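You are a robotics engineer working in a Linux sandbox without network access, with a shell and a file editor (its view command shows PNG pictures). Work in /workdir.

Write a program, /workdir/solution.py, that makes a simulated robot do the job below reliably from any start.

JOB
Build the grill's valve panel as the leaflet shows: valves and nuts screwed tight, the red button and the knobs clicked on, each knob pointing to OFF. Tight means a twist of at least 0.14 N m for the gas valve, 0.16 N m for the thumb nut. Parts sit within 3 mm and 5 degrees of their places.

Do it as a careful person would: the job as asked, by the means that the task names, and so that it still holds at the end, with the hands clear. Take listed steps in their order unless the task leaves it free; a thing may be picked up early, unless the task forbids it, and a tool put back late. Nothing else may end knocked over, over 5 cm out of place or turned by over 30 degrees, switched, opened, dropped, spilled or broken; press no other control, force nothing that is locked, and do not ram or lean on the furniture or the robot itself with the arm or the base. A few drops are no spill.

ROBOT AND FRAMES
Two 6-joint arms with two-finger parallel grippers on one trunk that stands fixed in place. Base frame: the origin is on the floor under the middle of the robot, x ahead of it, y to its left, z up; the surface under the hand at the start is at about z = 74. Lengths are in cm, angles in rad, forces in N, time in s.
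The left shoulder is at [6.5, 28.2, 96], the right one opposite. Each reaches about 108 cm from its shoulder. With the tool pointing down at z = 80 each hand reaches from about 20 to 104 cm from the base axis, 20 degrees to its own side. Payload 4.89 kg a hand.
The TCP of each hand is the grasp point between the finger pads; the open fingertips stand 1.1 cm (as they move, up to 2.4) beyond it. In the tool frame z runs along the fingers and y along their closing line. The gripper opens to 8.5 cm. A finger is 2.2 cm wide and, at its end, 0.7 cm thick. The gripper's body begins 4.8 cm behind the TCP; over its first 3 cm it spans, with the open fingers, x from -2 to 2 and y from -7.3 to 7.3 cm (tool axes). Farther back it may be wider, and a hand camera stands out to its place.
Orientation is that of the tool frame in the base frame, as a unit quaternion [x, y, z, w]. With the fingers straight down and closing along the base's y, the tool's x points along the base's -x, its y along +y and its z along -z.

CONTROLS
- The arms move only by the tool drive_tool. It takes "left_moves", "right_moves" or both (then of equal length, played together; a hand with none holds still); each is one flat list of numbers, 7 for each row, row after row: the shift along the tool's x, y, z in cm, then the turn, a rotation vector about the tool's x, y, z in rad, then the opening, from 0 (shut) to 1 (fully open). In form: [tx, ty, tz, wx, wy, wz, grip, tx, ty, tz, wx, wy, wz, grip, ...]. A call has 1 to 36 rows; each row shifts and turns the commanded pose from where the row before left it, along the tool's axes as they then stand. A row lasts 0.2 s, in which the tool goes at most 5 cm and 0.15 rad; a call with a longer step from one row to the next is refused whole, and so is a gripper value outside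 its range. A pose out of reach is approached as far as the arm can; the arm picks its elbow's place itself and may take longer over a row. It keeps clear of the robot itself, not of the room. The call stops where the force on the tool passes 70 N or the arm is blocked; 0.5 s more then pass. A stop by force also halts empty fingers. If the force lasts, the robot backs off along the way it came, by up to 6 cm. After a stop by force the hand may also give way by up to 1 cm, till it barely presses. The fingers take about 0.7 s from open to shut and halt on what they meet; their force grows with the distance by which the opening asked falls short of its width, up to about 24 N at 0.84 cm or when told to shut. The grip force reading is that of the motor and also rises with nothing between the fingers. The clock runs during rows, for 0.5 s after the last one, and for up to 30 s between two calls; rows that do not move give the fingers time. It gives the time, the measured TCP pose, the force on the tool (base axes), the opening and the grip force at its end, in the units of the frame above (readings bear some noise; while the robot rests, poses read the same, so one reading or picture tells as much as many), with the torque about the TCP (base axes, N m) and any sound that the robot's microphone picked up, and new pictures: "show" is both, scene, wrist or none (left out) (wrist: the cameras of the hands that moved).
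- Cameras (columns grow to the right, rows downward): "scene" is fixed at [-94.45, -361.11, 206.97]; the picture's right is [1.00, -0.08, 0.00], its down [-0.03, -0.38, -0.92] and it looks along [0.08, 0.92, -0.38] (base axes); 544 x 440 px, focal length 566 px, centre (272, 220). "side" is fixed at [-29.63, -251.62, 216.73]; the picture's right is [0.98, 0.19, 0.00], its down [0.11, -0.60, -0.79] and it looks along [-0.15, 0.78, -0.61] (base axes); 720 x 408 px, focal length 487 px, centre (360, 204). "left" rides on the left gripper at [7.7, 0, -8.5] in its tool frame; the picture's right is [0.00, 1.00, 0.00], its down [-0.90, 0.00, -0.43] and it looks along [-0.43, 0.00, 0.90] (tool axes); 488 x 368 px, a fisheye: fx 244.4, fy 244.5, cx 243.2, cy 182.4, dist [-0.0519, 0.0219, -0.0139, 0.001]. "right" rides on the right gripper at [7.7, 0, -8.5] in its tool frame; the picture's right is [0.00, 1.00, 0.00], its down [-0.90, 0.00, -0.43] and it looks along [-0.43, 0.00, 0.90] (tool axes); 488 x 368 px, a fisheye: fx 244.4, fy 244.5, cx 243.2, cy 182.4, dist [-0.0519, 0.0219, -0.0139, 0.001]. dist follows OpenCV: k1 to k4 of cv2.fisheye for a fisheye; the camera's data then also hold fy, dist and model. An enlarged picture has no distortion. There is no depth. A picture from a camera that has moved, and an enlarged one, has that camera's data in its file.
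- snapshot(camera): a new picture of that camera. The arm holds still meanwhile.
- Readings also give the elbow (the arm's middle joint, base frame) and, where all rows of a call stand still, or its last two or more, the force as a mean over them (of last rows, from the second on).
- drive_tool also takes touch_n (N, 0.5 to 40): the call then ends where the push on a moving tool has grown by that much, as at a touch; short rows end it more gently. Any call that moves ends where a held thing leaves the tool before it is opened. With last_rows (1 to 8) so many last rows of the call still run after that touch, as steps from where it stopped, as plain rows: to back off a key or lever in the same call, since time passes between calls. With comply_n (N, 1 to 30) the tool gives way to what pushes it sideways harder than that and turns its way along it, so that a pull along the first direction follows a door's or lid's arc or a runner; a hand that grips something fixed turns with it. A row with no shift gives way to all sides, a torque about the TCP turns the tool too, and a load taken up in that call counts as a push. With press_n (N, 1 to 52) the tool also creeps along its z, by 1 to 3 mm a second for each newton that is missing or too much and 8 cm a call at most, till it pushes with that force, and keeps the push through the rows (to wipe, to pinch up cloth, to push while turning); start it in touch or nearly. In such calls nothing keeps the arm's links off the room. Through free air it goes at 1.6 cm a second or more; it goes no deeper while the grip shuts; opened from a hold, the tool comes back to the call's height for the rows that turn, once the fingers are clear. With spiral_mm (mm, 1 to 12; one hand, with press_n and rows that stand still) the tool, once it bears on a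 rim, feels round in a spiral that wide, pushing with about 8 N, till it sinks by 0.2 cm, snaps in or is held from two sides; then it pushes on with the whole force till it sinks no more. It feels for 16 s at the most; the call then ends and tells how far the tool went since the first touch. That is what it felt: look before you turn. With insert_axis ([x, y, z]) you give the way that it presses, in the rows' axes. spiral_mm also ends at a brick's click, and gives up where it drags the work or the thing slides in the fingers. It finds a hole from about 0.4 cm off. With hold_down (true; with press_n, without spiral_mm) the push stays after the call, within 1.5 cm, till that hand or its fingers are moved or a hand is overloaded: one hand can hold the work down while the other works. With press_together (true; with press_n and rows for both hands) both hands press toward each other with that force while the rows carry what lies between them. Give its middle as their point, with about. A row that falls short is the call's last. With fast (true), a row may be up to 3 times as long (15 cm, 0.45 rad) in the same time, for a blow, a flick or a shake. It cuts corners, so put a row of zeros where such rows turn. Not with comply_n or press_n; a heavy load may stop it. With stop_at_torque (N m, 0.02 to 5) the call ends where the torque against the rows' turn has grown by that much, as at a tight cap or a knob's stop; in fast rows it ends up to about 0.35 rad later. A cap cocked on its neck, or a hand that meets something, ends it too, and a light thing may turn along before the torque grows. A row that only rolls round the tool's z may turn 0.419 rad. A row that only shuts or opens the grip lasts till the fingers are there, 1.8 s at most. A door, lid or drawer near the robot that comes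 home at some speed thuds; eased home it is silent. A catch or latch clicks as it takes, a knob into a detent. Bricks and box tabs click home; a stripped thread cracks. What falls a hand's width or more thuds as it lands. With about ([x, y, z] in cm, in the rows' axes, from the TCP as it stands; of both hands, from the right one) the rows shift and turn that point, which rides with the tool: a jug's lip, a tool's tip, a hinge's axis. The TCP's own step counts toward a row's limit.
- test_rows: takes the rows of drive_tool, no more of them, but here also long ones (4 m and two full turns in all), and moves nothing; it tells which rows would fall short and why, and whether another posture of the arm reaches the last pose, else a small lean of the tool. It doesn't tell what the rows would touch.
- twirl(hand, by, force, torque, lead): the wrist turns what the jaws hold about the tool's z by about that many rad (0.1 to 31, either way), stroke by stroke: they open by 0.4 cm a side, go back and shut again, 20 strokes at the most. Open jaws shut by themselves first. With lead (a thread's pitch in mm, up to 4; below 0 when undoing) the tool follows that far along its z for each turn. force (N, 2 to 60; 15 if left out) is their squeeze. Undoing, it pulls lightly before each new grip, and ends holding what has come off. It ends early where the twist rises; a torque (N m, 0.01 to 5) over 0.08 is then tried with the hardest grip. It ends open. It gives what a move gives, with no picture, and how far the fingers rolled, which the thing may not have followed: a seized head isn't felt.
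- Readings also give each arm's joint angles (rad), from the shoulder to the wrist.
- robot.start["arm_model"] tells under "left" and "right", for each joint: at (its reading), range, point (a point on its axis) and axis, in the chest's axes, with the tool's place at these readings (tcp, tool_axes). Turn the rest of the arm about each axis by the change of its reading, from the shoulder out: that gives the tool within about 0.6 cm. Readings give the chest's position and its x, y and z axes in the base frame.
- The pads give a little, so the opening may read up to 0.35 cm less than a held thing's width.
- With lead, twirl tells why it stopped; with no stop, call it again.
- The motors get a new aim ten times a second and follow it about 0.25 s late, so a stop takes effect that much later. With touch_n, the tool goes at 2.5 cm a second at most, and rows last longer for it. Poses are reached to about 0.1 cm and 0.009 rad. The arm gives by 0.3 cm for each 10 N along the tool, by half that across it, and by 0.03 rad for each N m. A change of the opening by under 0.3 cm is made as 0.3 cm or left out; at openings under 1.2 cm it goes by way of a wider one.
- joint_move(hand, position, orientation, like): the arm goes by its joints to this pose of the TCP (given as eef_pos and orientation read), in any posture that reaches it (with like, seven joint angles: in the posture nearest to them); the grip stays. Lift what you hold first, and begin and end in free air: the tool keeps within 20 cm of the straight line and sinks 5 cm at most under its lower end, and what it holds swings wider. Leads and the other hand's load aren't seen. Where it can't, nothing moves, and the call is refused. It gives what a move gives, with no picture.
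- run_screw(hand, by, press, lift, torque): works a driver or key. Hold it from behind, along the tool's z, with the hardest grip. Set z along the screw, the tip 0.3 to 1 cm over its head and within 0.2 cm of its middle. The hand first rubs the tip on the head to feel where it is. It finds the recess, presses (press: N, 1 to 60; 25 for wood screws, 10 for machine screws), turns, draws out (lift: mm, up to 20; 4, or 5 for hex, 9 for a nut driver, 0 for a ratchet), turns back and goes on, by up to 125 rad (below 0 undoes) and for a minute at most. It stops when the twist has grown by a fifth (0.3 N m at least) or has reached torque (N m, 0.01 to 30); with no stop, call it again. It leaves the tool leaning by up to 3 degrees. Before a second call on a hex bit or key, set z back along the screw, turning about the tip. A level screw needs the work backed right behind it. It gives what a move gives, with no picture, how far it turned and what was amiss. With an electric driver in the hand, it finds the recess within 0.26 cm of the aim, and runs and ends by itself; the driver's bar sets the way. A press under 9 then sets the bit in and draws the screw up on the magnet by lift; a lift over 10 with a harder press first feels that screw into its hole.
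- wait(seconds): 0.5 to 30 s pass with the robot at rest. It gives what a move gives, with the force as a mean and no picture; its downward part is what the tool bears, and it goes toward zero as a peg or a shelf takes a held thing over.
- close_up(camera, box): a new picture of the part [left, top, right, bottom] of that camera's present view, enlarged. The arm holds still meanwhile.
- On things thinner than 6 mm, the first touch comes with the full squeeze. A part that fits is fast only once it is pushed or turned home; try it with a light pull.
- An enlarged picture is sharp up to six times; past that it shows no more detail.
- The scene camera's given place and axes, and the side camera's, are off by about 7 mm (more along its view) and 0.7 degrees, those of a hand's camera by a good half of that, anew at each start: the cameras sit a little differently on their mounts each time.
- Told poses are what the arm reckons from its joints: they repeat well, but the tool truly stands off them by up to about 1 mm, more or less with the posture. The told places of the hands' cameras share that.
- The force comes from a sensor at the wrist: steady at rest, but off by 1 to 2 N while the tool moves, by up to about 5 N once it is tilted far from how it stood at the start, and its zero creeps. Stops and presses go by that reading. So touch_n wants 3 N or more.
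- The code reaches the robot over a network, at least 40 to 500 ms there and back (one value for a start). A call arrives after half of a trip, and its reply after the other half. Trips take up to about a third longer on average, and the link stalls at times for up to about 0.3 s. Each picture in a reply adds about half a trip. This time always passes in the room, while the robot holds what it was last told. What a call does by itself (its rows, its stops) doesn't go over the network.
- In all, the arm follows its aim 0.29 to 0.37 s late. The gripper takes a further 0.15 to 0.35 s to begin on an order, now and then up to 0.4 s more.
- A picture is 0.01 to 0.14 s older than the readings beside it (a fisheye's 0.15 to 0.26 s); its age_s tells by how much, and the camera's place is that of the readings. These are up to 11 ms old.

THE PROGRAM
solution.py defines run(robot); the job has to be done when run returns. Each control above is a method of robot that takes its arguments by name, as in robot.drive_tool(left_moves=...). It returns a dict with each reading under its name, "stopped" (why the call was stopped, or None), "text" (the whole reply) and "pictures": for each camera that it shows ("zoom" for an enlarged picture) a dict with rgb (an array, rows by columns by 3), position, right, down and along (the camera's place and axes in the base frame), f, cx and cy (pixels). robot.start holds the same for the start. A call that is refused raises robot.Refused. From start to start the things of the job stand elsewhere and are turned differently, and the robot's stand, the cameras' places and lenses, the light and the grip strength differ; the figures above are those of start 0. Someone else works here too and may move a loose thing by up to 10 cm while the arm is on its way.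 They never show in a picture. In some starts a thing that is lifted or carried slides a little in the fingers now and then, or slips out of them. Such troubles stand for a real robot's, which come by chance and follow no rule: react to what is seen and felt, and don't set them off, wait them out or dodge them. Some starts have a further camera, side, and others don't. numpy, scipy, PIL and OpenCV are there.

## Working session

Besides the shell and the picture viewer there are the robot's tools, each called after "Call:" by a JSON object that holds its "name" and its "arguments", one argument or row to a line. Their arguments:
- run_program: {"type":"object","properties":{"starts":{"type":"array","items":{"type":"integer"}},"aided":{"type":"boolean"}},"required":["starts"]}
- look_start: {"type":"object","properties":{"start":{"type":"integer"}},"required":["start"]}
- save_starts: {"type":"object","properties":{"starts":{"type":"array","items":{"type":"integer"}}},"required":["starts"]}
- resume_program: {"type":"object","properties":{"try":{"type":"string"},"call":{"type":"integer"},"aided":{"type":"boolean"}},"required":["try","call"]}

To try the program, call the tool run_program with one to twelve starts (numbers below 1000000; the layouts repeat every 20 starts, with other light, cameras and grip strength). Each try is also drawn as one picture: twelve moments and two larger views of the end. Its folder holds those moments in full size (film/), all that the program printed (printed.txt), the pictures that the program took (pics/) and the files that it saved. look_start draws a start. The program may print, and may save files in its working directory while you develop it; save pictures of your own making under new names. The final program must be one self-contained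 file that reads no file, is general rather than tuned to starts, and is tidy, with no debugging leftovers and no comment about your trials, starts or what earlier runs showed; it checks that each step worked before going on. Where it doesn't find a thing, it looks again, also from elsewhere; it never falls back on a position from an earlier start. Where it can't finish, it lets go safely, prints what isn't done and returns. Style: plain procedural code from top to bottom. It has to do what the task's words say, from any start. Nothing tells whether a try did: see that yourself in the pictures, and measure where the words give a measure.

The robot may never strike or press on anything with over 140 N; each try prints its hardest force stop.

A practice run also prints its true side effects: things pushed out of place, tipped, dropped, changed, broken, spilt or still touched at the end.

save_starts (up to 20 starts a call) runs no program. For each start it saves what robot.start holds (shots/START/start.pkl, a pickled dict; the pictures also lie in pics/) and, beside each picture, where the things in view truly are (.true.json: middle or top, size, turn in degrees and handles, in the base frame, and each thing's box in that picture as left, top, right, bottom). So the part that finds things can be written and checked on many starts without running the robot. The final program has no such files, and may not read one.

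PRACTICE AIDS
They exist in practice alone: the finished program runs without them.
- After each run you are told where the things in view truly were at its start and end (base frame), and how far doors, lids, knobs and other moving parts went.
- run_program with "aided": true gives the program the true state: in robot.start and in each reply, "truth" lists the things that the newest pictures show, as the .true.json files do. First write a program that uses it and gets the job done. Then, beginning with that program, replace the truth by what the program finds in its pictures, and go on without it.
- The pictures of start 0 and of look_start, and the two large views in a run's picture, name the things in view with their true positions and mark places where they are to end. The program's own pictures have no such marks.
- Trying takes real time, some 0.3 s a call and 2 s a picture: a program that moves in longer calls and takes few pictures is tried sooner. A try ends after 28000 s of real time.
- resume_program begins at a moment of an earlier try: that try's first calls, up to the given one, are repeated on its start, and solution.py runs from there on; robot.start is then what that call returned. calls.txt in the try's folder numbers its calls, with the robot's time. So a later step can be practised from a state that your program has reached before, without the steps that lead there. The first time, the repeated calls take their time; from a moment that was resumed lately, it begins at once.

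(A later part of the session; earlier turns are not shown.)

View /tmp/a.png

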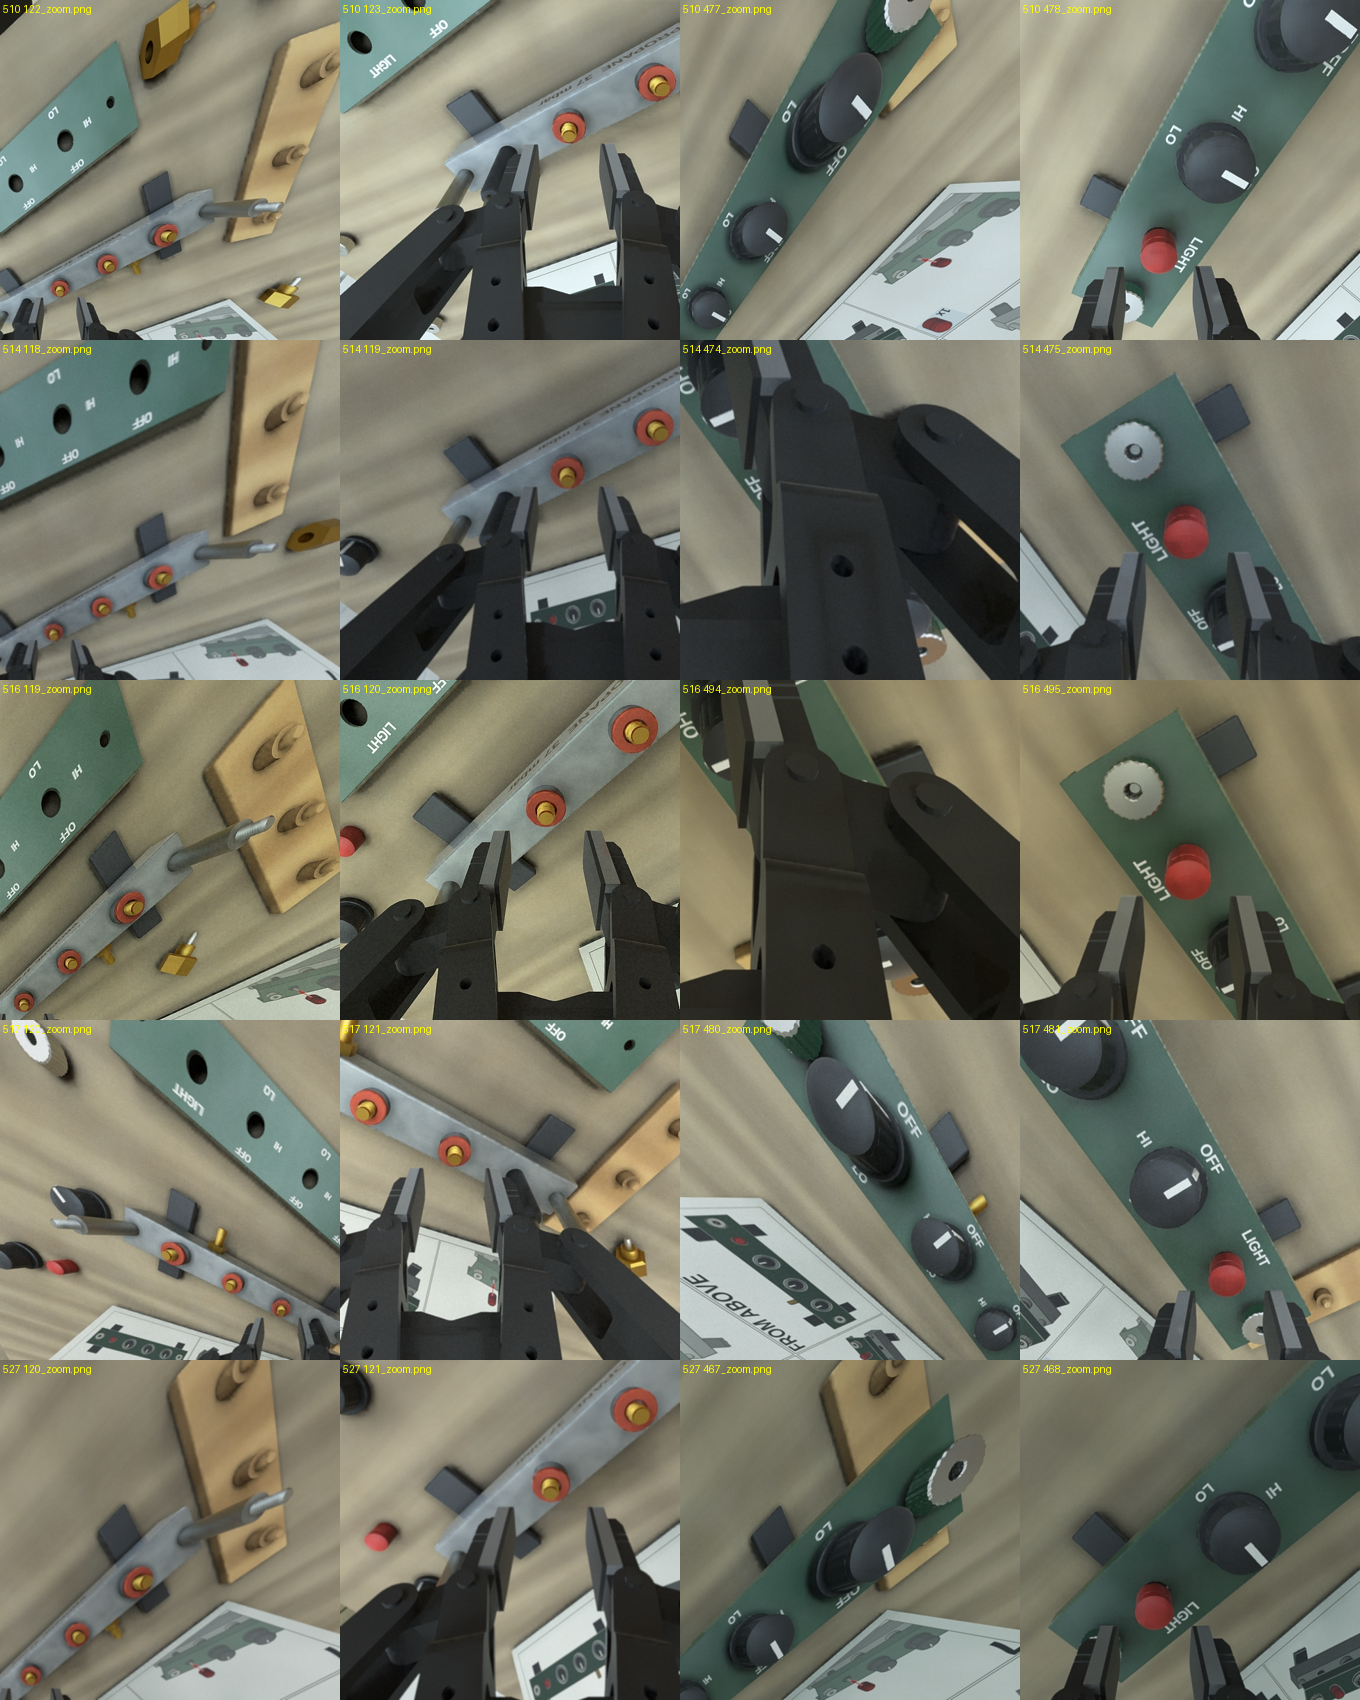

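```bash
cd /workdir && md5sum solution.py && ls /tmp/src_047 && diff -r /tmp/src_047 src; wc -l src/*.py
```

```text
eef9c4635fc6c2405135c12426504f71  solution.py
a_head.py
b_geom.py
c_shape.py
d_parts.py
e_fit.py
f_find.py
g_arm.py
h_room.py
i_look.py
j_hand.py
k_steps.py
diff -r /tmp/src_047/i_look.py src/i_look.py
9a10,11
> # No step, and one step each way along three axes.
> STAR = np.vstack([np.zeros(3), np.eye(3), -np.eye(3)])
82c84
<     middle, turns = frame(middle_of(shape, np.eye(4))), 0.3 * np.vstack([np.zeros(3), np.eye(3), -np.eye(3)])
---
>     middle, turns = frame(middle_of(shape, np.eye(4))), 0.3 * STAR
181c183
<         guesses = [pose, *(nudged(level, (0, 0, 0, 0, 0, turn)) for turn in (0, -0.12, 0.12))]
---
>         guesses = [pose, *(nudged(level, (x, y, 0, 0, 0, turn)) for x, y, turn in STAR * (0.5, 0.5, 0.12))]
   17 src/a_head.py
   56 src/b_geom.py
  110 src/c_shape.py
   86 src/d_parts.py
  130 src/e_fit.py
  199 src/f_find.py
  217 src/g_arm.py
  104 src/h_room.py
  202 src/i_look.py
  214 src/j_hand.py
  276 src/k_steps.py
 1611 total
```

```bash
cd /workdir && cat src/*.py > solution.py && awk 'length>120' solution.py | wc -l && python -c "import solution" && md5sum solution.py && sed -n 1,600p solution.py
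```

```text
0
318bdbe21a8ee45066f45e7fc6418f7f  solution.py
"""Build the grill's valve panel: washers, gas valves, fascia plate, thumb nuts, knobs and spark button.

The hand cameras find the parts by their colour and measure them by fitting their edges. Each part is taken
from above, sighted against its pin, lowered by feel, screwed or clicked home, and then checked in a picture.
Lengths are in cm, angles in rad, forces in N.
"""
import cv2
import numpy as np
from scipy.optimize import minimize
from scipy.spatial import cKDTree
from scipy.spatial.transform import Rotation


class Trouble(Exception):
    """A step did not go as planned."""


# ---------------------------------------------------------------------------
# Poses (4 x 4 matrices, cm)
# ---------------------------------------------------------------------------


def frame(position=(0, 0, 0), turn=(0, 0, 0)):
    """A pose from a position and a rotation vector."""
    pose = np.eye(4)
    pose[:3, :3] = Rotation.from_rotvec(turn).as_matrix()
    pose[:3, 3] = position
    return pose


def upright(position, yaw=0.0):
    return frame(position, (0, 0, yaw))


def inverse(pose):
    return np.linalg.inv(pose)


def carry(pose, points):
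    """Points of the pose's own frame, given in the frame around it."""
    return np.asarray(points, float) @ pose[:3, :3].T + pose[:3, 3]


def shifted(pose, shift):
    moved = pose.copy()
    moved[:3, 3] += shift
    return moved


def yaw_of(pose):
    return np.arctan2(pose[1, 0], pose[0, 0])


def tilt_of(pose):
    return np.arccos(np.clip(pose[2, 2], -1, 1))


def turn_of(pose):
    return Rotation.from_matrix(pose[:3, :3]).as_rotvec()


def wrap(angle):
    return (angle + np.pi) % (2 * np.pi) - np.pi


def norm(vectors):
    return np.linalg.norm(vectors, axis=-1)


def unit(vectors):
    return vectors / (norm(vectors)[..., None] + 1e-12)


# ---------------------------------------------------------------------------
# Shapes: convex solids, with points along their edges
# ---------------------------------------------------------------------------


def solid(low, high, smooth=False, trust=(1, 1, 1), spacing=0.2):
    """A convex solid between two level outlines that run counter-clockwise.

    trust weighs the edges of its bottom, its sides and its top in a fit.
    """
    low, high = np.asarray(low, float), np.asarray(high, float)
    sides = unit(np.cross(np.roll(low, -1, 0) - low, high - low))
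    up = np.array([0.0, 0.0, 1.0])
    edges = []
    for i in range(len(low)):
        k = (i + 1) % len(low)
        for start, end, face, sharp, weight in (
                (low[i], low[k], -up, True, trust[0]),
                (low[i], high[i], sides[i - 1], not smooth, trust[1]),
                (high[i], high[k], up, True, trust[2])):
            count = max(1, round(norm(end - start) / spacing))
            if weight:
                edges += [[*(start + (end - start) * (n + 0.5) / count), *unit(end - start),
                           *sides[i], *face, sharp, weight] for n in range(count)]
    normals = np.vstack([sides, up, -up])
    offsets = np.sum(normals * np.vstack([low, high[0], low[0]]), 1)
    return {"edges": np.reshape(edges, (-1, 14)), "normals": normals, "offsets": offsets,
            "corners": np.vstack([low, high])}


def outline(radius, z, corners=32):
    angles = (np.arange(corners) + 0.5) * 2 * np.pi / corners
    return np.stack([radius * np.cos(angles), radius * np.sin(angles), np.full(corners, z)], 1)


def cylinder(radius, z0, z1, top=None, trust=(1, 1, 1)):
    return solid(outline(radius, z0), outline(top or radius, z1), True, trust)


def disc(radius, z, trust=1):
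    """The rim of a hole in a top face."""
    return cylinder(radius, z - 0.001, z, trust=(0, 0, trust))


def hole(radius, trust=1):
    """The rim of a hole in the underside."""
    return cylinder(radius, -0.001, 0, trust=(trust, 0, 0))


def block(x0, x1, y0, y1, z0, z1, trust=(1, 1, 1), spacing=0.4):
    low, high = ([(x0, y0, z), (x1, y0, z), (x1, y1, z), (x0, y1, z)] for z in (z0, z1))
    return solid(low, high, False, trust, spacing)


def placed(shape, pose):
    """The solids of a shape, carried to a pose."""
    moved = []
    for part in shape:
        edges = part["edges"].copy()
        edges[:, :12] = (edges[:, :12].reshape(-1, 3) @ pose[:3, :3].T).reshape(-1, 12)
        edges[:, :3] += pose[:3, 3]
        normals = part["normals"] @ pose[:3, :3].T
        moved.append({"edges": edges, "normals": normals, "corners": carry(pose, part["corners"]),
                      "offsets": part["offsets"] + normals @ pose[:3, 3]})
    return moved


def row(shape, places):
    """Copies of a shape at places along x."""
    return [part for x in places for part in placed(shape, frame((x, 0, 0)))]


def corners_of(shape, pose):
    return carry(pose, np.vstack([part["corners"] for part in shape]))


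def filled(shape):
    """Points that fill a shape."""
    clouds = []
    for part in shape:
        spans = zip(part["corners"].min(0), part["corners"].max(0))
        grid = np.meshgrid(*[np.linspace(low, high, min(40, 2 + int((high - low) / 0.4))) for low, high in spans])
        grid = np.stack(grid, -1).reshape(-1, 3)
        clouds += [part["corners"], grid[np.all(grid @ part["normals"].T < part["offsets"] + 0.01, 1)]]
    return np.vstack(clouds)


def middle_of(shape, pose):
    volumes = [np.prod(np.ptp(part["corners"], axis=0)) for part in shape]
    return carry(pose, np.average([part["corners"].mean(0) for part in shape], 0, volumes))


def grounded(shape, pose):
    """The pose, shifted so that the shape rests on the level z = 0 with its middle over the origin."""
    return shifted(pose, (*-middle_of(shape, pose)[:2], -corners_of(shape, pose)[:, 2].min()))


def hidden(points, eye, shape):
    """Which points a solid of the shape hides from the eye."""
    covered = np.zeros(len(points), bool)
    for part in shape:
        room = part["offsets"] - 0.012 - points @ part["normals"].T
        rate = (eye - points) @ part["normals"].T
        share = room / np.where(np.abs(rate) < 1e-9, 1e-9, rate)
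        enter = np.where(rate < 0, share, 0).max(1)
        leave = np.where(rate >= 0, share, 1).min(1)
        covered |= np.maximum(enter, 0) < np.minimum(leave, 1)
    return covered


# ---------------------------------------------------------------------------
# The parts and the hand. A part's origin is the middle of its underside.
# ---------------------------------------------------------------------------

TABLE = 74.0

# Along the manifold, and along the plate, whose OFF marks lie toward +y.
STUDS, IGNITER, POSTS = (-8.8, -2.4, 4.0), 9.4, (-13.6, 13.6)


def pin(radius, foot, shoulder, tip, tip_radius):
    """A round pin that narrows from its shoulder to a flat tip."""
    return [cylinder(radius, foot, shoulder, trust=(0.3, 1, 0.3)),
            cylinder(radius, shoulder, tip, top=tip_radius, trust=(0, 0, 1))]


# What the parts go onto, at its height above the manifold's feet.
STUD = [cylinder(0.485, 4.5, 5.55, trust=(0.3, 1, 0)), cylinder(0.4, 5.55, 5.8, trust=(0.3, 1, 1))]
SCREW = pin(0.305, 8.03, 8.63, 8.8, 0.2)
PIN = [disc(0.61, 8.23), *pin(0.305, 8.23, 8.87, 9.13, 0.162)]
STEM = [disc(0.605, 8.4), *pin(0.3, 8.4, 9.48, 9.8, 0.162)]

MANIFOLD = [
    block(-14.5, 14.5, -1.78, 1.78, 0.7, 3.62, trust=(0, 0, 0.15)),
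    *row([block(-1.4, 1.4, -5.2, 5.2, 0.1, 0.73, trust=(0, 0, 0.1))], (-11.5, 11.5)),
    *placed([cylinder(0.45, 1.8, 4.4, trust=(0, 0.3, 0.3))], frame((-6.0, 0, 2.25), (-np.pi / 2, 0, 0))),
    *row([cylinder(1.155, 3.7, 4.5), *STUD], STUDS),
    *row([cylinder(0.65, 3.7, 7.7), *SCREW], POSTS),
    *row([cylinder(0.72, 3.7, 8.0, trust=(1, 1, 0)), cylinder(0.72, 8.0, 8.22, top=0.61, trust=(0, 0.5, 0)), *PIN],
         [IGNITER])]
PLATE = [
    block(-15.3, 15.3, -2.9, 2.9, 0, 1.7, trust=(0, 0, 1)),
    *row([disc(0.82, 1.7)], (*STUDS, IGNITER)),
    *row([disc(0.37, 1.7)], POSTS)]
BOARD = [block(-8.5, 8.5, -2.5, 2.5, 0, 1.0, trust=(0, 0, 1)),
         *row([cylinder(0.9, 1.0, 2.0, trust=(0, 0, 0)), cylinder(0.45, 2.0, 2.6, trust=(0, 0, 0))], (-5.8, 0, 5.8))]
LEAFLET = [solid([(-21, -15.3, 0), (21, -15.3, 0), (21, 4, 0), (-21, 4, 0)],
                 [(-21, -10.4, 26.5), (21, -10.4, 26.5), (21, -10.1, 26.5), (-21, -10.1, 26.5)], spacing=1.0)]
WASHER = [cylinder(1.14, 0, 0.38), disc(0.62, 0.4, trust=0.5)]
VALVE = [
    solid(outline(1.485, 0, 6), outline(1.485, 2.0, 6), spacing=0.15),
    solid(outline(1.485, 2.0, 6), outline(1.2, 2.21, 6), trust=(0, 1, 1), spacing=0.15),
    cylinder(0.735, 2.21, 3.15, trust=(0.5, 1, 0)),
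    cylinder(0.735, 3.15, 3.39, top=0.605, trust=(0, 1, 0)),
    *placed(STEM, frame((0, 0, -5.0)))]
NUT = [cylinder(0.68, 0, 0.53, trust=(1, 0.5, 0)), cylinder(1.178, 0.53, 1.4), disc(0.342, 1.41), hole(0.43)]
KNOB = [cylinder(1.8, 0, 0.46), cylinder(1.46, 0.46, 2.2, top=1.51, trust=(0.3, 0.5, 1)),
        cylinder(1.51, 2.2, 2.37, top=1.3, trust=(0, 1, 0)), hole(0.46, trust=2)]
POINTER = [block(-0.173, 0.173, 0.1, 1.31, 2.37, 2.38, trust=(0, 0, 1), spacing=0.08)]
BUTTON = [cylinder(0.956, 0, 1.54), cylinder(0.956, 1.54, 1.8, top=0.7, trust=(0, 1, 0.3)),
          disc(0.96, 1.05, trust=0.7), hole(0.47, trust=2)]

# What each part goes onto, and the height of its underside once it is home.
SEATS = {"washer": (STUD, 4.53), "valve": (STUD, 4.98), "plate": (STEM, 6.33),
         "nut": (SCREW, 8.03), "knob": (STEM, 8.4), "button": (PIN, 8.4)}
SHAPES = {"manifold": MANIFOLD, "plate": PLATE, "leaflet": LEAFLET, "board": BOARD,
          "washer": WASHER, "valve": VALVE, "nut": NUT, "knob": KNOB, "button": BUTTON}


def finger_tip(width):
    """How far the fingertips stand beyond the TCP at this opening."""
    return np.interp(width, (1.8, 3.0, 4.2, 5.8, 6.8, 8.5), (2.44, 2.39, 2.23, 1.96, 1.71, 1.1))


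def finger_shape(width):
    """What hides things from the hand's camera, with a margin, in the tool frame."""
    tip, side, unseen = finger_tip(width), width / 2, (0, 0, 0)
    finger = [block(-1.2, 1.2, side - 0.08, side + 1.0, tip - 4, tip + 0.08, unseen),
              block(-1.6, 1.6, side + 0.3, side + 2.5, tip - 6, tip - 1.8, unseen)]
    return [*finger, *placed(finger, upright((0, 0, 0), np.pi)), block(-2.1, 2.1, -7.3, 7.3, -9, -4.6, unseen)]


def hand_balls(width):
    """Balls (x, y, z, radius) that fill the hand, in the tool frame."""
    tip = finger_tip(width)
    finger = ((0.38, 0.4, 0.42, 0.7), (0.38, 0.4, 0.42, 0), (0.62, 1.2, 0.65, 0.5),
              (0.7, 2.2, 0.72, 0.45), (0.78, 3.3, 0.8, 0.5), (2.0, 5.0, 1.35, 0.6))
    balls = [(i * x, k * (width / 2 + y), tip - back, radius)
             for y, back, radius, x in finger for i in (-1, 1) for k in (-1, 1)]
    palm = [(0, y, -6.8, 2.1) for y in (-5.2, -2.6, 0, 2.6, 5.2)]
    body = [(0, 0, -10.5, 3.9), (0, 0, -14, 3.9), (0, 0, -18, 4.2), (0, 0, -24.2, 6)]
    cable = [(-4.3, 0, -9.2, 1.4), (-4.3, 0, -11.2, 1.4)]
    camera = [(8.2, -0.8, -9.8, 2.1), (8.2, 0.8, -9.8, 2.1), (5.2, 0, -11.5, 1.8)]
    return np.array(balls + palm + body + cable + camera)


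# ---------------------------------------------------------------------------
# Pictures, and fitting a shape's edges to them
# ---------------------------------------------------------------------------


def as_view(picture, tool, width, mount):
    """A picture with what is needed to measure in it; mount is the camera's offset on the hand."""
    told = np.eye(4)
    axes = np.stack([picture["right"], picture["down"], picture["along"]], 1)
    told[:3, :3] = Rotation.from_matrix(axes).as_matrix()
    told[:3, 3] = picture["position"]
    view = {key: picture.get(key) for key in ("rgb", "f", "fy", "cx", "cy", "dist")}
    view.update(told=told, mount=mount, tool=tool, fingers=placed(finger_shape(width), tool),
                tone=cv2.GaussianBlur(np.sqrt(picture["rgb"].astype(np.float32) + 8), (0, 0), 0.9))
    return view


def camera_of(view):
    return view["told"] @ frame(view["mount"][:3], view["mount"][3:])


def project(view, points, camera=None):
    """The pixels of points in the base frame."""
    local = carry(inverse(camera_of(view) if camera is None else camera), points)
    if view["dist"] is None:
        flat = local[..., :2] / np.maximum(local[..., 2:], 1e-3)
    else:
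        angle = np.minimum(np.arctan2(norm(local[..., :2]), local[..., 2]), 1.4)
        bend = np.polyval([*view["dist"][::-1], 1], angle ** 2)
        flat = unit(local[..., :2]) * (angle * bend)[..., None]
    return flat * (view["f"], view["fy"] or view["f"]) + (view["cx"] - 0.5, view["cy"] - 0.5)


def in_picture(view, pixels, margin=3):
    height, width = view["rgb"].shape[:2]
    inside = np.all((pixels > margin) & (pixels < (width - 1 - margin, height - 1 - margin)), -1)
    if view["dist"] is not None:
        inside &= norm(pixels - (view["cx"], view["cy"])) < 0.96 * view["f"]
    return inside


def sample(image, pixels):
    """The image's values at an array of pixels with two or more axes."""
    grid = pixels.reshape(pixels.shape[0], -1, 2).astype(np.float32)
    values = cv2.remap(image, grid[..., 0], grid[..., 1], cv2.INTER_LINEAR, borderMode=cv2.BORDER_REPLICATE)
    return values.reshape(pixels.shape[:-1] + image.shape[2:])


def visible_edges(view, shape, pose, cover=()):
    """Edge points of the shape that the view can show: place, pixel, normal, trust, pixels per cm."""
    edges = np.vstack([part["edges"] for part in shape])
    eye = camera_of(view)[:3, 3]
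    own_eye = carry(inverse(pose), eye)
    facing = [np.sum((own_eye - edges[:, :3]) * edges[:, k:k + 3], 1) > 0 for k in (6, 9)]
    edges = edges[np.where(edges[:, 12] > 0, facing[0] | facing[1], facing[0] ^ facing[1])]
    edges = edges[in_picture(view, project(view, carry(pose, edges[:, :3])))]
    edges = edges[~hidden(edges[:, :3], own_eye, shape)]
    edges = edges[~hidden(carry(pose, edges[:, :3]), eye, [*view["fingers"], *cover])]
    points = carry(pose, edges[:, :3])
    pixels = project(view, points)
    along = (project(view, carry(pose, edges[:, :3] + 0.01 * edges[:, 3:6])) - pixels) / 0.01
    across = unit(np.cross(edges[:, 3:6] @ pose[:3, :3].T, points - eye))
    normals = unit(along[:, ::-1] * (1, -1))
    scale = np.abs(np.sum((project(view, points + 0.01 * across) - pixels) * normals, 1)) / 0.01
    return edges[:, :3], pixels, normals, edges[:, 13] * np.minimum(1, 1.5 * norm(along) / scale), scale


def edge_offsets(view, pixels, normals, spread):
    """How far along each normal the picture has an edge, within about spread pixels, and how surely."""
    reach = int(np.ceil(2.5 * spread.max())) + 2
    steps = np.arange(-reach, reach + 1)
    lines = pixels[:, None] + steps[:, None] * normals[:, None]
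    aside = 1.2 * (normals[:, ::-1] * (1, -1))[:, None]
    profile = sum(sample(view["tone"], lines + k * aside) for k in (-1, 0, 1)) / 3
    slope = norm(profile[:, 2:] - profile[:, :-2]) / 2
    before, here, after = slope[:, :-2], slope[:, 1:-1], slope[:, 2:]
    offsets = steps[2:-2] + np.clip(0.5 * (before - after) / (before - 2 * here + after - 1e-9), -0.5, 0.5)
    strength = np.where((here >= before) & (here > after), here ** 2 / (here ** 2 + 0.12 ** 2), 0)
    weights = strength * np.sqrt(here) * np.exp(-0.5 * (offsets / spread[:, None]) ** 2)
    total = weights.sum(1)
    return (weights * offsets).sum(1) / (total + 1e-9), total / (total + 0.15)


def nudged(pose, change):
    """The pose shifted, and turned about its own origin, along the base axes."""
    moved = shifted(pose, change[:3])
    moved[:3, :3] = frame(turn=change[3:6])[:3, :3] @ pose[:3, :3]
    return moved


def fit(views, shape, pose, freedom, slack=0.3, cover=(), mount_freedom=None):
    """Move the shape till its edges lie on those of the views; gives the pose and the share that match.

    freedom is how far each of the six shifts and turns may be expected to go, slack how far
    (cm) the edges may be off at first. With mount_freedom, the camera's mount is fitted too.
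    """
    freedom = np.concatenate([freedom, np.zeros(6) if mount_freedom is None else mount_freedom])
    free = np.flatnonzero(freedom)
    mount = views[0]["mount"]
    first_pose, first_mount, change = pose, mount.copy(), np.zeros(12)
    match = 0.0
    for width in [*np.geomspace(slack, 0.02, 3 + int(3 * np.log(slack / 0.02))), 0.02, 0.02]:
        system, target = np.diag(freedom[free] ** -2.0), -change[free] / freedom[free] ** 2
        found, sought = 0.0, 1e-9
        for view in views:
            points, pixels, normals, trust, scale = visible_edges(view, shape, pose, cover)
            if len(points) < 4:
                continue
            spread = np.maximum(width * scale, 0.9)
            offsets, sure = edge_offsets(view, pixels, normals, spread)
            rates = []
            for step in 1e-4 * np.eye(12)[free]:
                camera = camera_of(view) @ frame(step[6:9], step[9:])
                moved = project(view, carry(nudged(pose, step), points), camera)
                rates.append(np.sum((moved - pixels) * normals, 1) / 1e-4)
            rates = np.reshape(rates, (len(free), len(points)))
            weighted = rates * trust * sure / (2 * spread) ** 2
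            system, target = system + weighted @ rates.T, target + weighted @ offsets
            found, sought = found + trust @ sure, sought + trust.sum()
        change[free] += np.linalg.solve(system, target)
        pose, match = nudged(first_pose, change), found / max(sought, 12)
        mount[:] = first_mount + change[6:]
    return pose, match


def best_fit(views, shape, poses, freedom, slack, cover=()):
    """The best of the fits from each of the poses."""
    return max((fit(views, shape, pose, freedom, slack, cover) for pose in poses), key=lambda found: found[1])


# ---------------------------------------------------------------------------
# Finding things on the table
# ---------------------------------------------------------------------------

CELL = 0.3
GRID = np.stack(np.meshgrid(np.arange(12, 100, CELL), np.arange(-60, 75, CELL), [TABLE], indexing="ij"), -1)[:, :, 0]

# Logarithms of red to green, green to blue and brightness, less those of the table.
COLOURS = {
    "table": ((-0.06, -0.05, -0.4), (0.05, 0.07, 0.27)),
    "manifold": ((-0.17, -0.28, -0.25), (-0.05, -0.09, 0.35)),
    "plate": ((-0.45, -0.18, -0.6), (-0.16, 0.02, 0.4)),
    "leaflet": ((-0.4, -0.3, -1.5), (0.0, -0.06, 0.7)),
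    "board": ((0.04, 0.06, -0.8), (0.7, 0.25, 0.35)),
    "washer": ((0.22, -0.06, -0.9), (0.6, 0.25, 0.2)),
    "valve": ((-0.05, 0.25, -1.0), (0.3, 1.5, 0.7)),
    "nut": ((-0.14, -0.26, -0.2), (0.0, -0.05, 0.7)),
    "knob": ((-0.18, -0.3, -1.5), (-0.03, -0.08, -0.22)),
    "button": ((0.35, -0.28, -1.0), (1.1, 0.02, 0.2))}
# The patch of colour that a thing shows from above: length, width and height.
PATCHES = {
    "manifold": (29, 3.6, 3.6), "plate": (30.6, 5.8, 1.7), "leaflet": (42, 8, 0), "board": (17, 5, 1.0),
    "washer": (2.2, 2.2, 0.3), "valve": (2.8, 2.8, 1.7), "nut": (2.2, 2.2, 1.3), "knob": (3.0, 3.0, 1.8),
    "button": (1.8, 1.8, 1.3)}
# The tilts at which a part may rest: upright, leaning on something, on its side, overturned.
TILTS = {"washer": (0, 0.5, 1.0), "valve": (0, 0.6, np.pi / 2), "nut": (0, 0.35, np.pi / 2, np.pi),
         "knob": (0, 0.35, 1.7, np.pi), "button": (0, 0.35, np.pi / 2, np.pi)}
PEG_HEIGHT = 2.0


def tinted(view):
    """The view's colours against the table's, and which of its pixels can show the table."""
    if "tint" not in view:
        eye, usable = camera_of(view)[:3, 3], np.zeros(view["rgb"].shape[:2], np.uint8)
        usable[in_picture(view, np.indices(usable.shape[::-1]).T)] = 1
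        for part in view["fingers"]:
            pixels = project(view, filled([part])).astype(np.int32)
            cv2.fillConvexPoly(usable, cv2.convexHull(pixels), 0)
        red, green, blue = cv2.split(np.log(cv2.GaussianBlur(view["rgb"].astype(np.float32), (0, 0), 0.8) + 12))
        tint = cv2.merge([red - green, green - blue, green])
        pixels = project(view, GRID[45:190:3, 110:350:3])
        near = (sample(usable, pixels) > 0) & (norm(GRID[45:190:3, 110:350:3, :2] - eye[:2]) < 35)
        colours = sample(tint, pixels)[near]
        typical = np.median(colours, 0)
        for reach in (0.1, 0.05, 0.03):
            misfit = norm((colours - typical)[:, :2])
            typical = np.median(colours[misfit <= max(reach, np.percentile(misfit, 20))], 0)
        view.update(tint=tint - typical, usable=cv2.erode(usable, np.ones((7, 7))).astype(np.float32))
    return view["tint"], view["usable"]


def coloured(view, colour):
    tint, (low, high) = tinted(view)[0], COLOURS[colour]
    return np.all((tint > low) & (tint < high), -1).astype(np.float32)


def top_views(views, colour, height):
    """For each view and each cell of the grid: whether it has the colour at that height, and the view's weight."""
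    shares, weights = [], []
    for view in views:
        points = GRID + np.multiply.outer(height, (0, 0, 1))
        pixels, eye = project(view, points), camera_of(view)[:3, 3]
        in_sight = ~hidden(points.reshape(-1, 3), eye, view.get("cover", ())).reshape(points.shape[:2])
        shares.append(sample(coloured(view, colour), pixels))
        weights.append(sample(tinted(view)[1], pixels) * in_sight * unit(eye - points)[..., 2] ** 12)
    return np.array(shares), np.array(weights, np.float32)


def top_view(views, colour, height):
    shares, weights = top_views(views, colour, height)
    return np.sum(shares * weights, 0) / (weights.sum(0) + 0.01)


def likely_places(views, kind, allowed, lift=0.0, alone=True):
    """Poses that high over the table, best first, where a patch like this kind's stands out; alone: from bare table."""
    length, width, height = PATCHES[kind]
    share, bare = top_view(views, kind, height + lift), top_view(views, "table", height + lift)
    reach = np.arange(-int((length / 2 + 3) / CELL), int((length / 2 + 3) / CELL) + 1) * CELL
    x, y = np.meshgrid(reach, reach, indexing="ij")
    yaws, scores = np.arange(0, np.pi, 0.04) if length > width else [0.0], []
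    for yaw in yaws:
        along, across = x * np.cos(yaw) + y * np.sin(yaw), y * np.cos(yaw) - x * np.sin(yaw)
        outside = np.maximum(abs(along) - length / 2, abs(across) - width / 2)
        if length == width:
            outside = np.hypot(x, y) - width / 2
        rim = (outside > 0.3) & (outside < 1.8) & ((across > 0) | (kind != "leaflet"))
        inner, rim = (outside < 0) / np.sum(outside < 0), rim / rim.sum()
        around = np.minimum(1, 0.2 + 1.2 * cv2.filter2D(bare, -1, rim)) if alone else 1
        scores.append(cv2.filter2D(share, -1, inner - rim) * around)
    score, turn, places = np.max(scores, 0) * allowed, np.argmax(scores, 0), []
    spots = GRID + np.multiply.outer(lift, (0, 0, 1))
    while len(places) < 8 and score.max() > 0.15:
        cell = np.unravel_index(score.argmax(), score.shape)
        places.append((upright(spots[cell], yaws[turn[cell]]), score[cell]))
        score[norm(GRID - GRID[cell]) < max(width, length / 2)] = 0
    return places


def resting_poses(kind, place, tilt=0):
    """The poses that a thing may have at that tilt where its patch was seen."""
    yaws = {"manifold": (0, np.pi), "plate": (0, np.pi), "valve": np.arange(3) * np.pi / 9}.get(kind, [0])
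    if 0 < tilt < np.pi:
        yaws = np.arange(16) * np.pi / 8
    rest = grounded(SHAPES[kind], frame(turn=(0, tilt, 0))) if tilt else np.eye(4)
    return [place @ upright((0, 0, 0), yaw) @ rest for yaw in yaws]


def nearest_views(views, pose, count):
    seeing = [view for view in views if sample(tinted(view)[1], project(view, pose[None, None, :3, 3]))[0, 0] > 0.5]
    return sorted(seeing, key=lambda view: norm((camera_of(view) - pose)[:2, 3]))[:count]


def distance_from(patches):
    """How far each cell of the grid lies from the nearest patch; a patch is the outline around some points."""
    free = np.ones(GRID.shape[:2], np.uint8)
    for points in patches:
        cells = (points - GRID[0, 0])[:, 1::-1] / CELL
        cv2.fillConvexPoly(free, cv2.convexHull(np.round(cells).astype(np.int32)), 0)
    return cv2.distanceTransform(free, cv2.DIST_L2, 5) * CELL


def footprint(things, margin):
    """The cells of the grid under or near these things."""
    return distance_from([corners_of([part], thing["pose"]) for thing in things for part in thing["shape"]]) <= margin


def candidates(views, kind, shape, places):
    """Things of this kind fitted at the places, the most convincing first."""
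    found = []
    for place, score in places:
        near = nearest_views(views, place, 2)
        if near and score > 0.2:
            poses = resting_poses(kind, place) + (resting_poses(kind, place, np.pi / 2) if kind == "valve" else [])
            pose, match = best_fit(near, shape, poses, (1, 1, 0.1, 0, 0, 0.2), 0.4)
            found.append({"kind": kind, "shape": shape, "pose": pose, "match": match, "score": score})
    return sorted(found, key=lambda thing: -thing["match"] ** 3 * thing["score"])


def find_things(views, assembly, loose):
    """The manifold with all that is mounted on it, the furnishings, and the loose parts named in the list."""
    places = likely_places(views, "manifold", True)
    if "plate" not in loose:
        lift = SEATS["plate"][1]
        places = [(shifted(place, (0, 0, -lift)), score) for place, score in likely_places(views, "plate", True, lift)]
    things = candidates(views, "manifold", assembly, places[:2])[:1]
    for kind in ("plate", "leaflet", "board", "washer", "valve", "button", "knob", "nut"):
        count = loose.count(kind) if kind in SEATS else 1
        if count:
            taken = footprint([thing for thing in things if (thing["kind"], kind) != ("board", "washer")], 0.6)
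            places = likely_places(views, kind, ~taken, PEG_HEIGHT if kind == "washer" else 0, kind != "washer")
            things += candidates(views, kind, SHAPES[kind], places[:count + 4])[:count]
    return things


def stray_places(views, things, kind, taken, area):
    """Places on the table and on broad tops where a part of this kind may have come to rest, the likelier first."""
    tops = [placed([part], thing["pose"])[0] for thing in things if thing["kind"] in ("manifold", "board", "plate")
            for part in thing["shape"] if np.ptp(part["corners"], axis=0)[:2].min() > 1.7]
    lift = np.max([(distance_from([top["corners"]]) <= 0.35) * (top["corners"][:, 2].max() - TABLE) for top in tops], 0)
    cover = [top for top in tops if norm(np.ptp(top["corners"], axis=0)) > 20]
    # A wall stands behind the leaflet, so the hand keeps to this side of it.
    allowed = ~footprint([*taken, *(thing for thing in things if thing["kind"] == "leaflet")], 0.6)
    allowed = allowed * (GRID[..., 0] < area[:, 0].max() + 10) * np.interp(distance_from([area]), (5, 30), (1, 0.4))
    places = likely_places([{**view, "cover": cover} for view in views], kind, allowed, lift, False)
    return [place for place, _ in sorted(places, key=lambda found: -found[1] - 0.04 * found[0][2, 3])]


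def plate_by_colour(views, pose):
    """The plate's pose, raised and leaning if need be, that best covers its colour in the views, and its score."""
    x, y = (np.ravel(axis) for axis in np.meshgrid(np.arange(-16.5, 17), np.arange(-4, 4.1, 0.8)))
    inner, rim = (abs(x) < 15) & (abs(y) < 2.5), (abs(x) > 16) | (abs(y) > 3.5)
    points, weights = np.stack([x, y, np.where(inner, 1.7, 0.85)], 1)[None], inner / inner.sum() - rim / rim.sum()
    reach = np.array([1, 1, 1, 0.2, 0.05, 0.05])

    def misfit(change):
        moved = carry(pose @ frame(change[:3], (reach * change)[3:]), points)
        return -sum(sample(image, project(view, moved))[0] @ weights for view, image in zip(views, images))

    for blur in (4, 1.5):
        images = [cv2.GaussianBlur(coloured(view, "plate") * tinted(view)[1], (0, 0), blur) for view in views]
        best = minimize(misfit, np.zeros(6), method="Nelder-Mead",
                        options={"initial_simplex": np.eye(7, 6) * blur / 2, "xatol": 0.02, "fatol": 1e-3})
        pose = pose @ frame(best.x[:3], (reach * best.x)[3:])
    return pose, -best.fun


def clutter_of(views, things, area):
    """Points over whatever else stands on the table; the wider it is, the taller it is taken to be."""
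    shares, weights = top_views(views, "table", 0)
    bare = np.take_along_axis(shares, weights.argmax(0)[None], 0)[0] > 0.5
    tall = [thing for thing in things
            if thing["kind"] != "leaflet" and corners_of(thing["shape"], thing["pose"])[:, 2].max() > TABLE + 5.5]
    taken = ~bare & (weights.max(0) > 0.02) & ~footprint(things, 1.5) & ~footprint(tall, 4.5)
    depth = cv2.distanceTransform(taken.astype(np.uint8), cv2.DIST_L2, 5) * CELL
    # On the robot's side of the parts it is the floor that shows.
    taken &= GRID[..., 0] > area[:, 0].min()
    return GRID[taken] + np.outer(np.minimum(3 + 1.8 * depth[taken], 28), (0, 0, 1))


# ---------------------------------------------------------------------------
# Moving the arms
```

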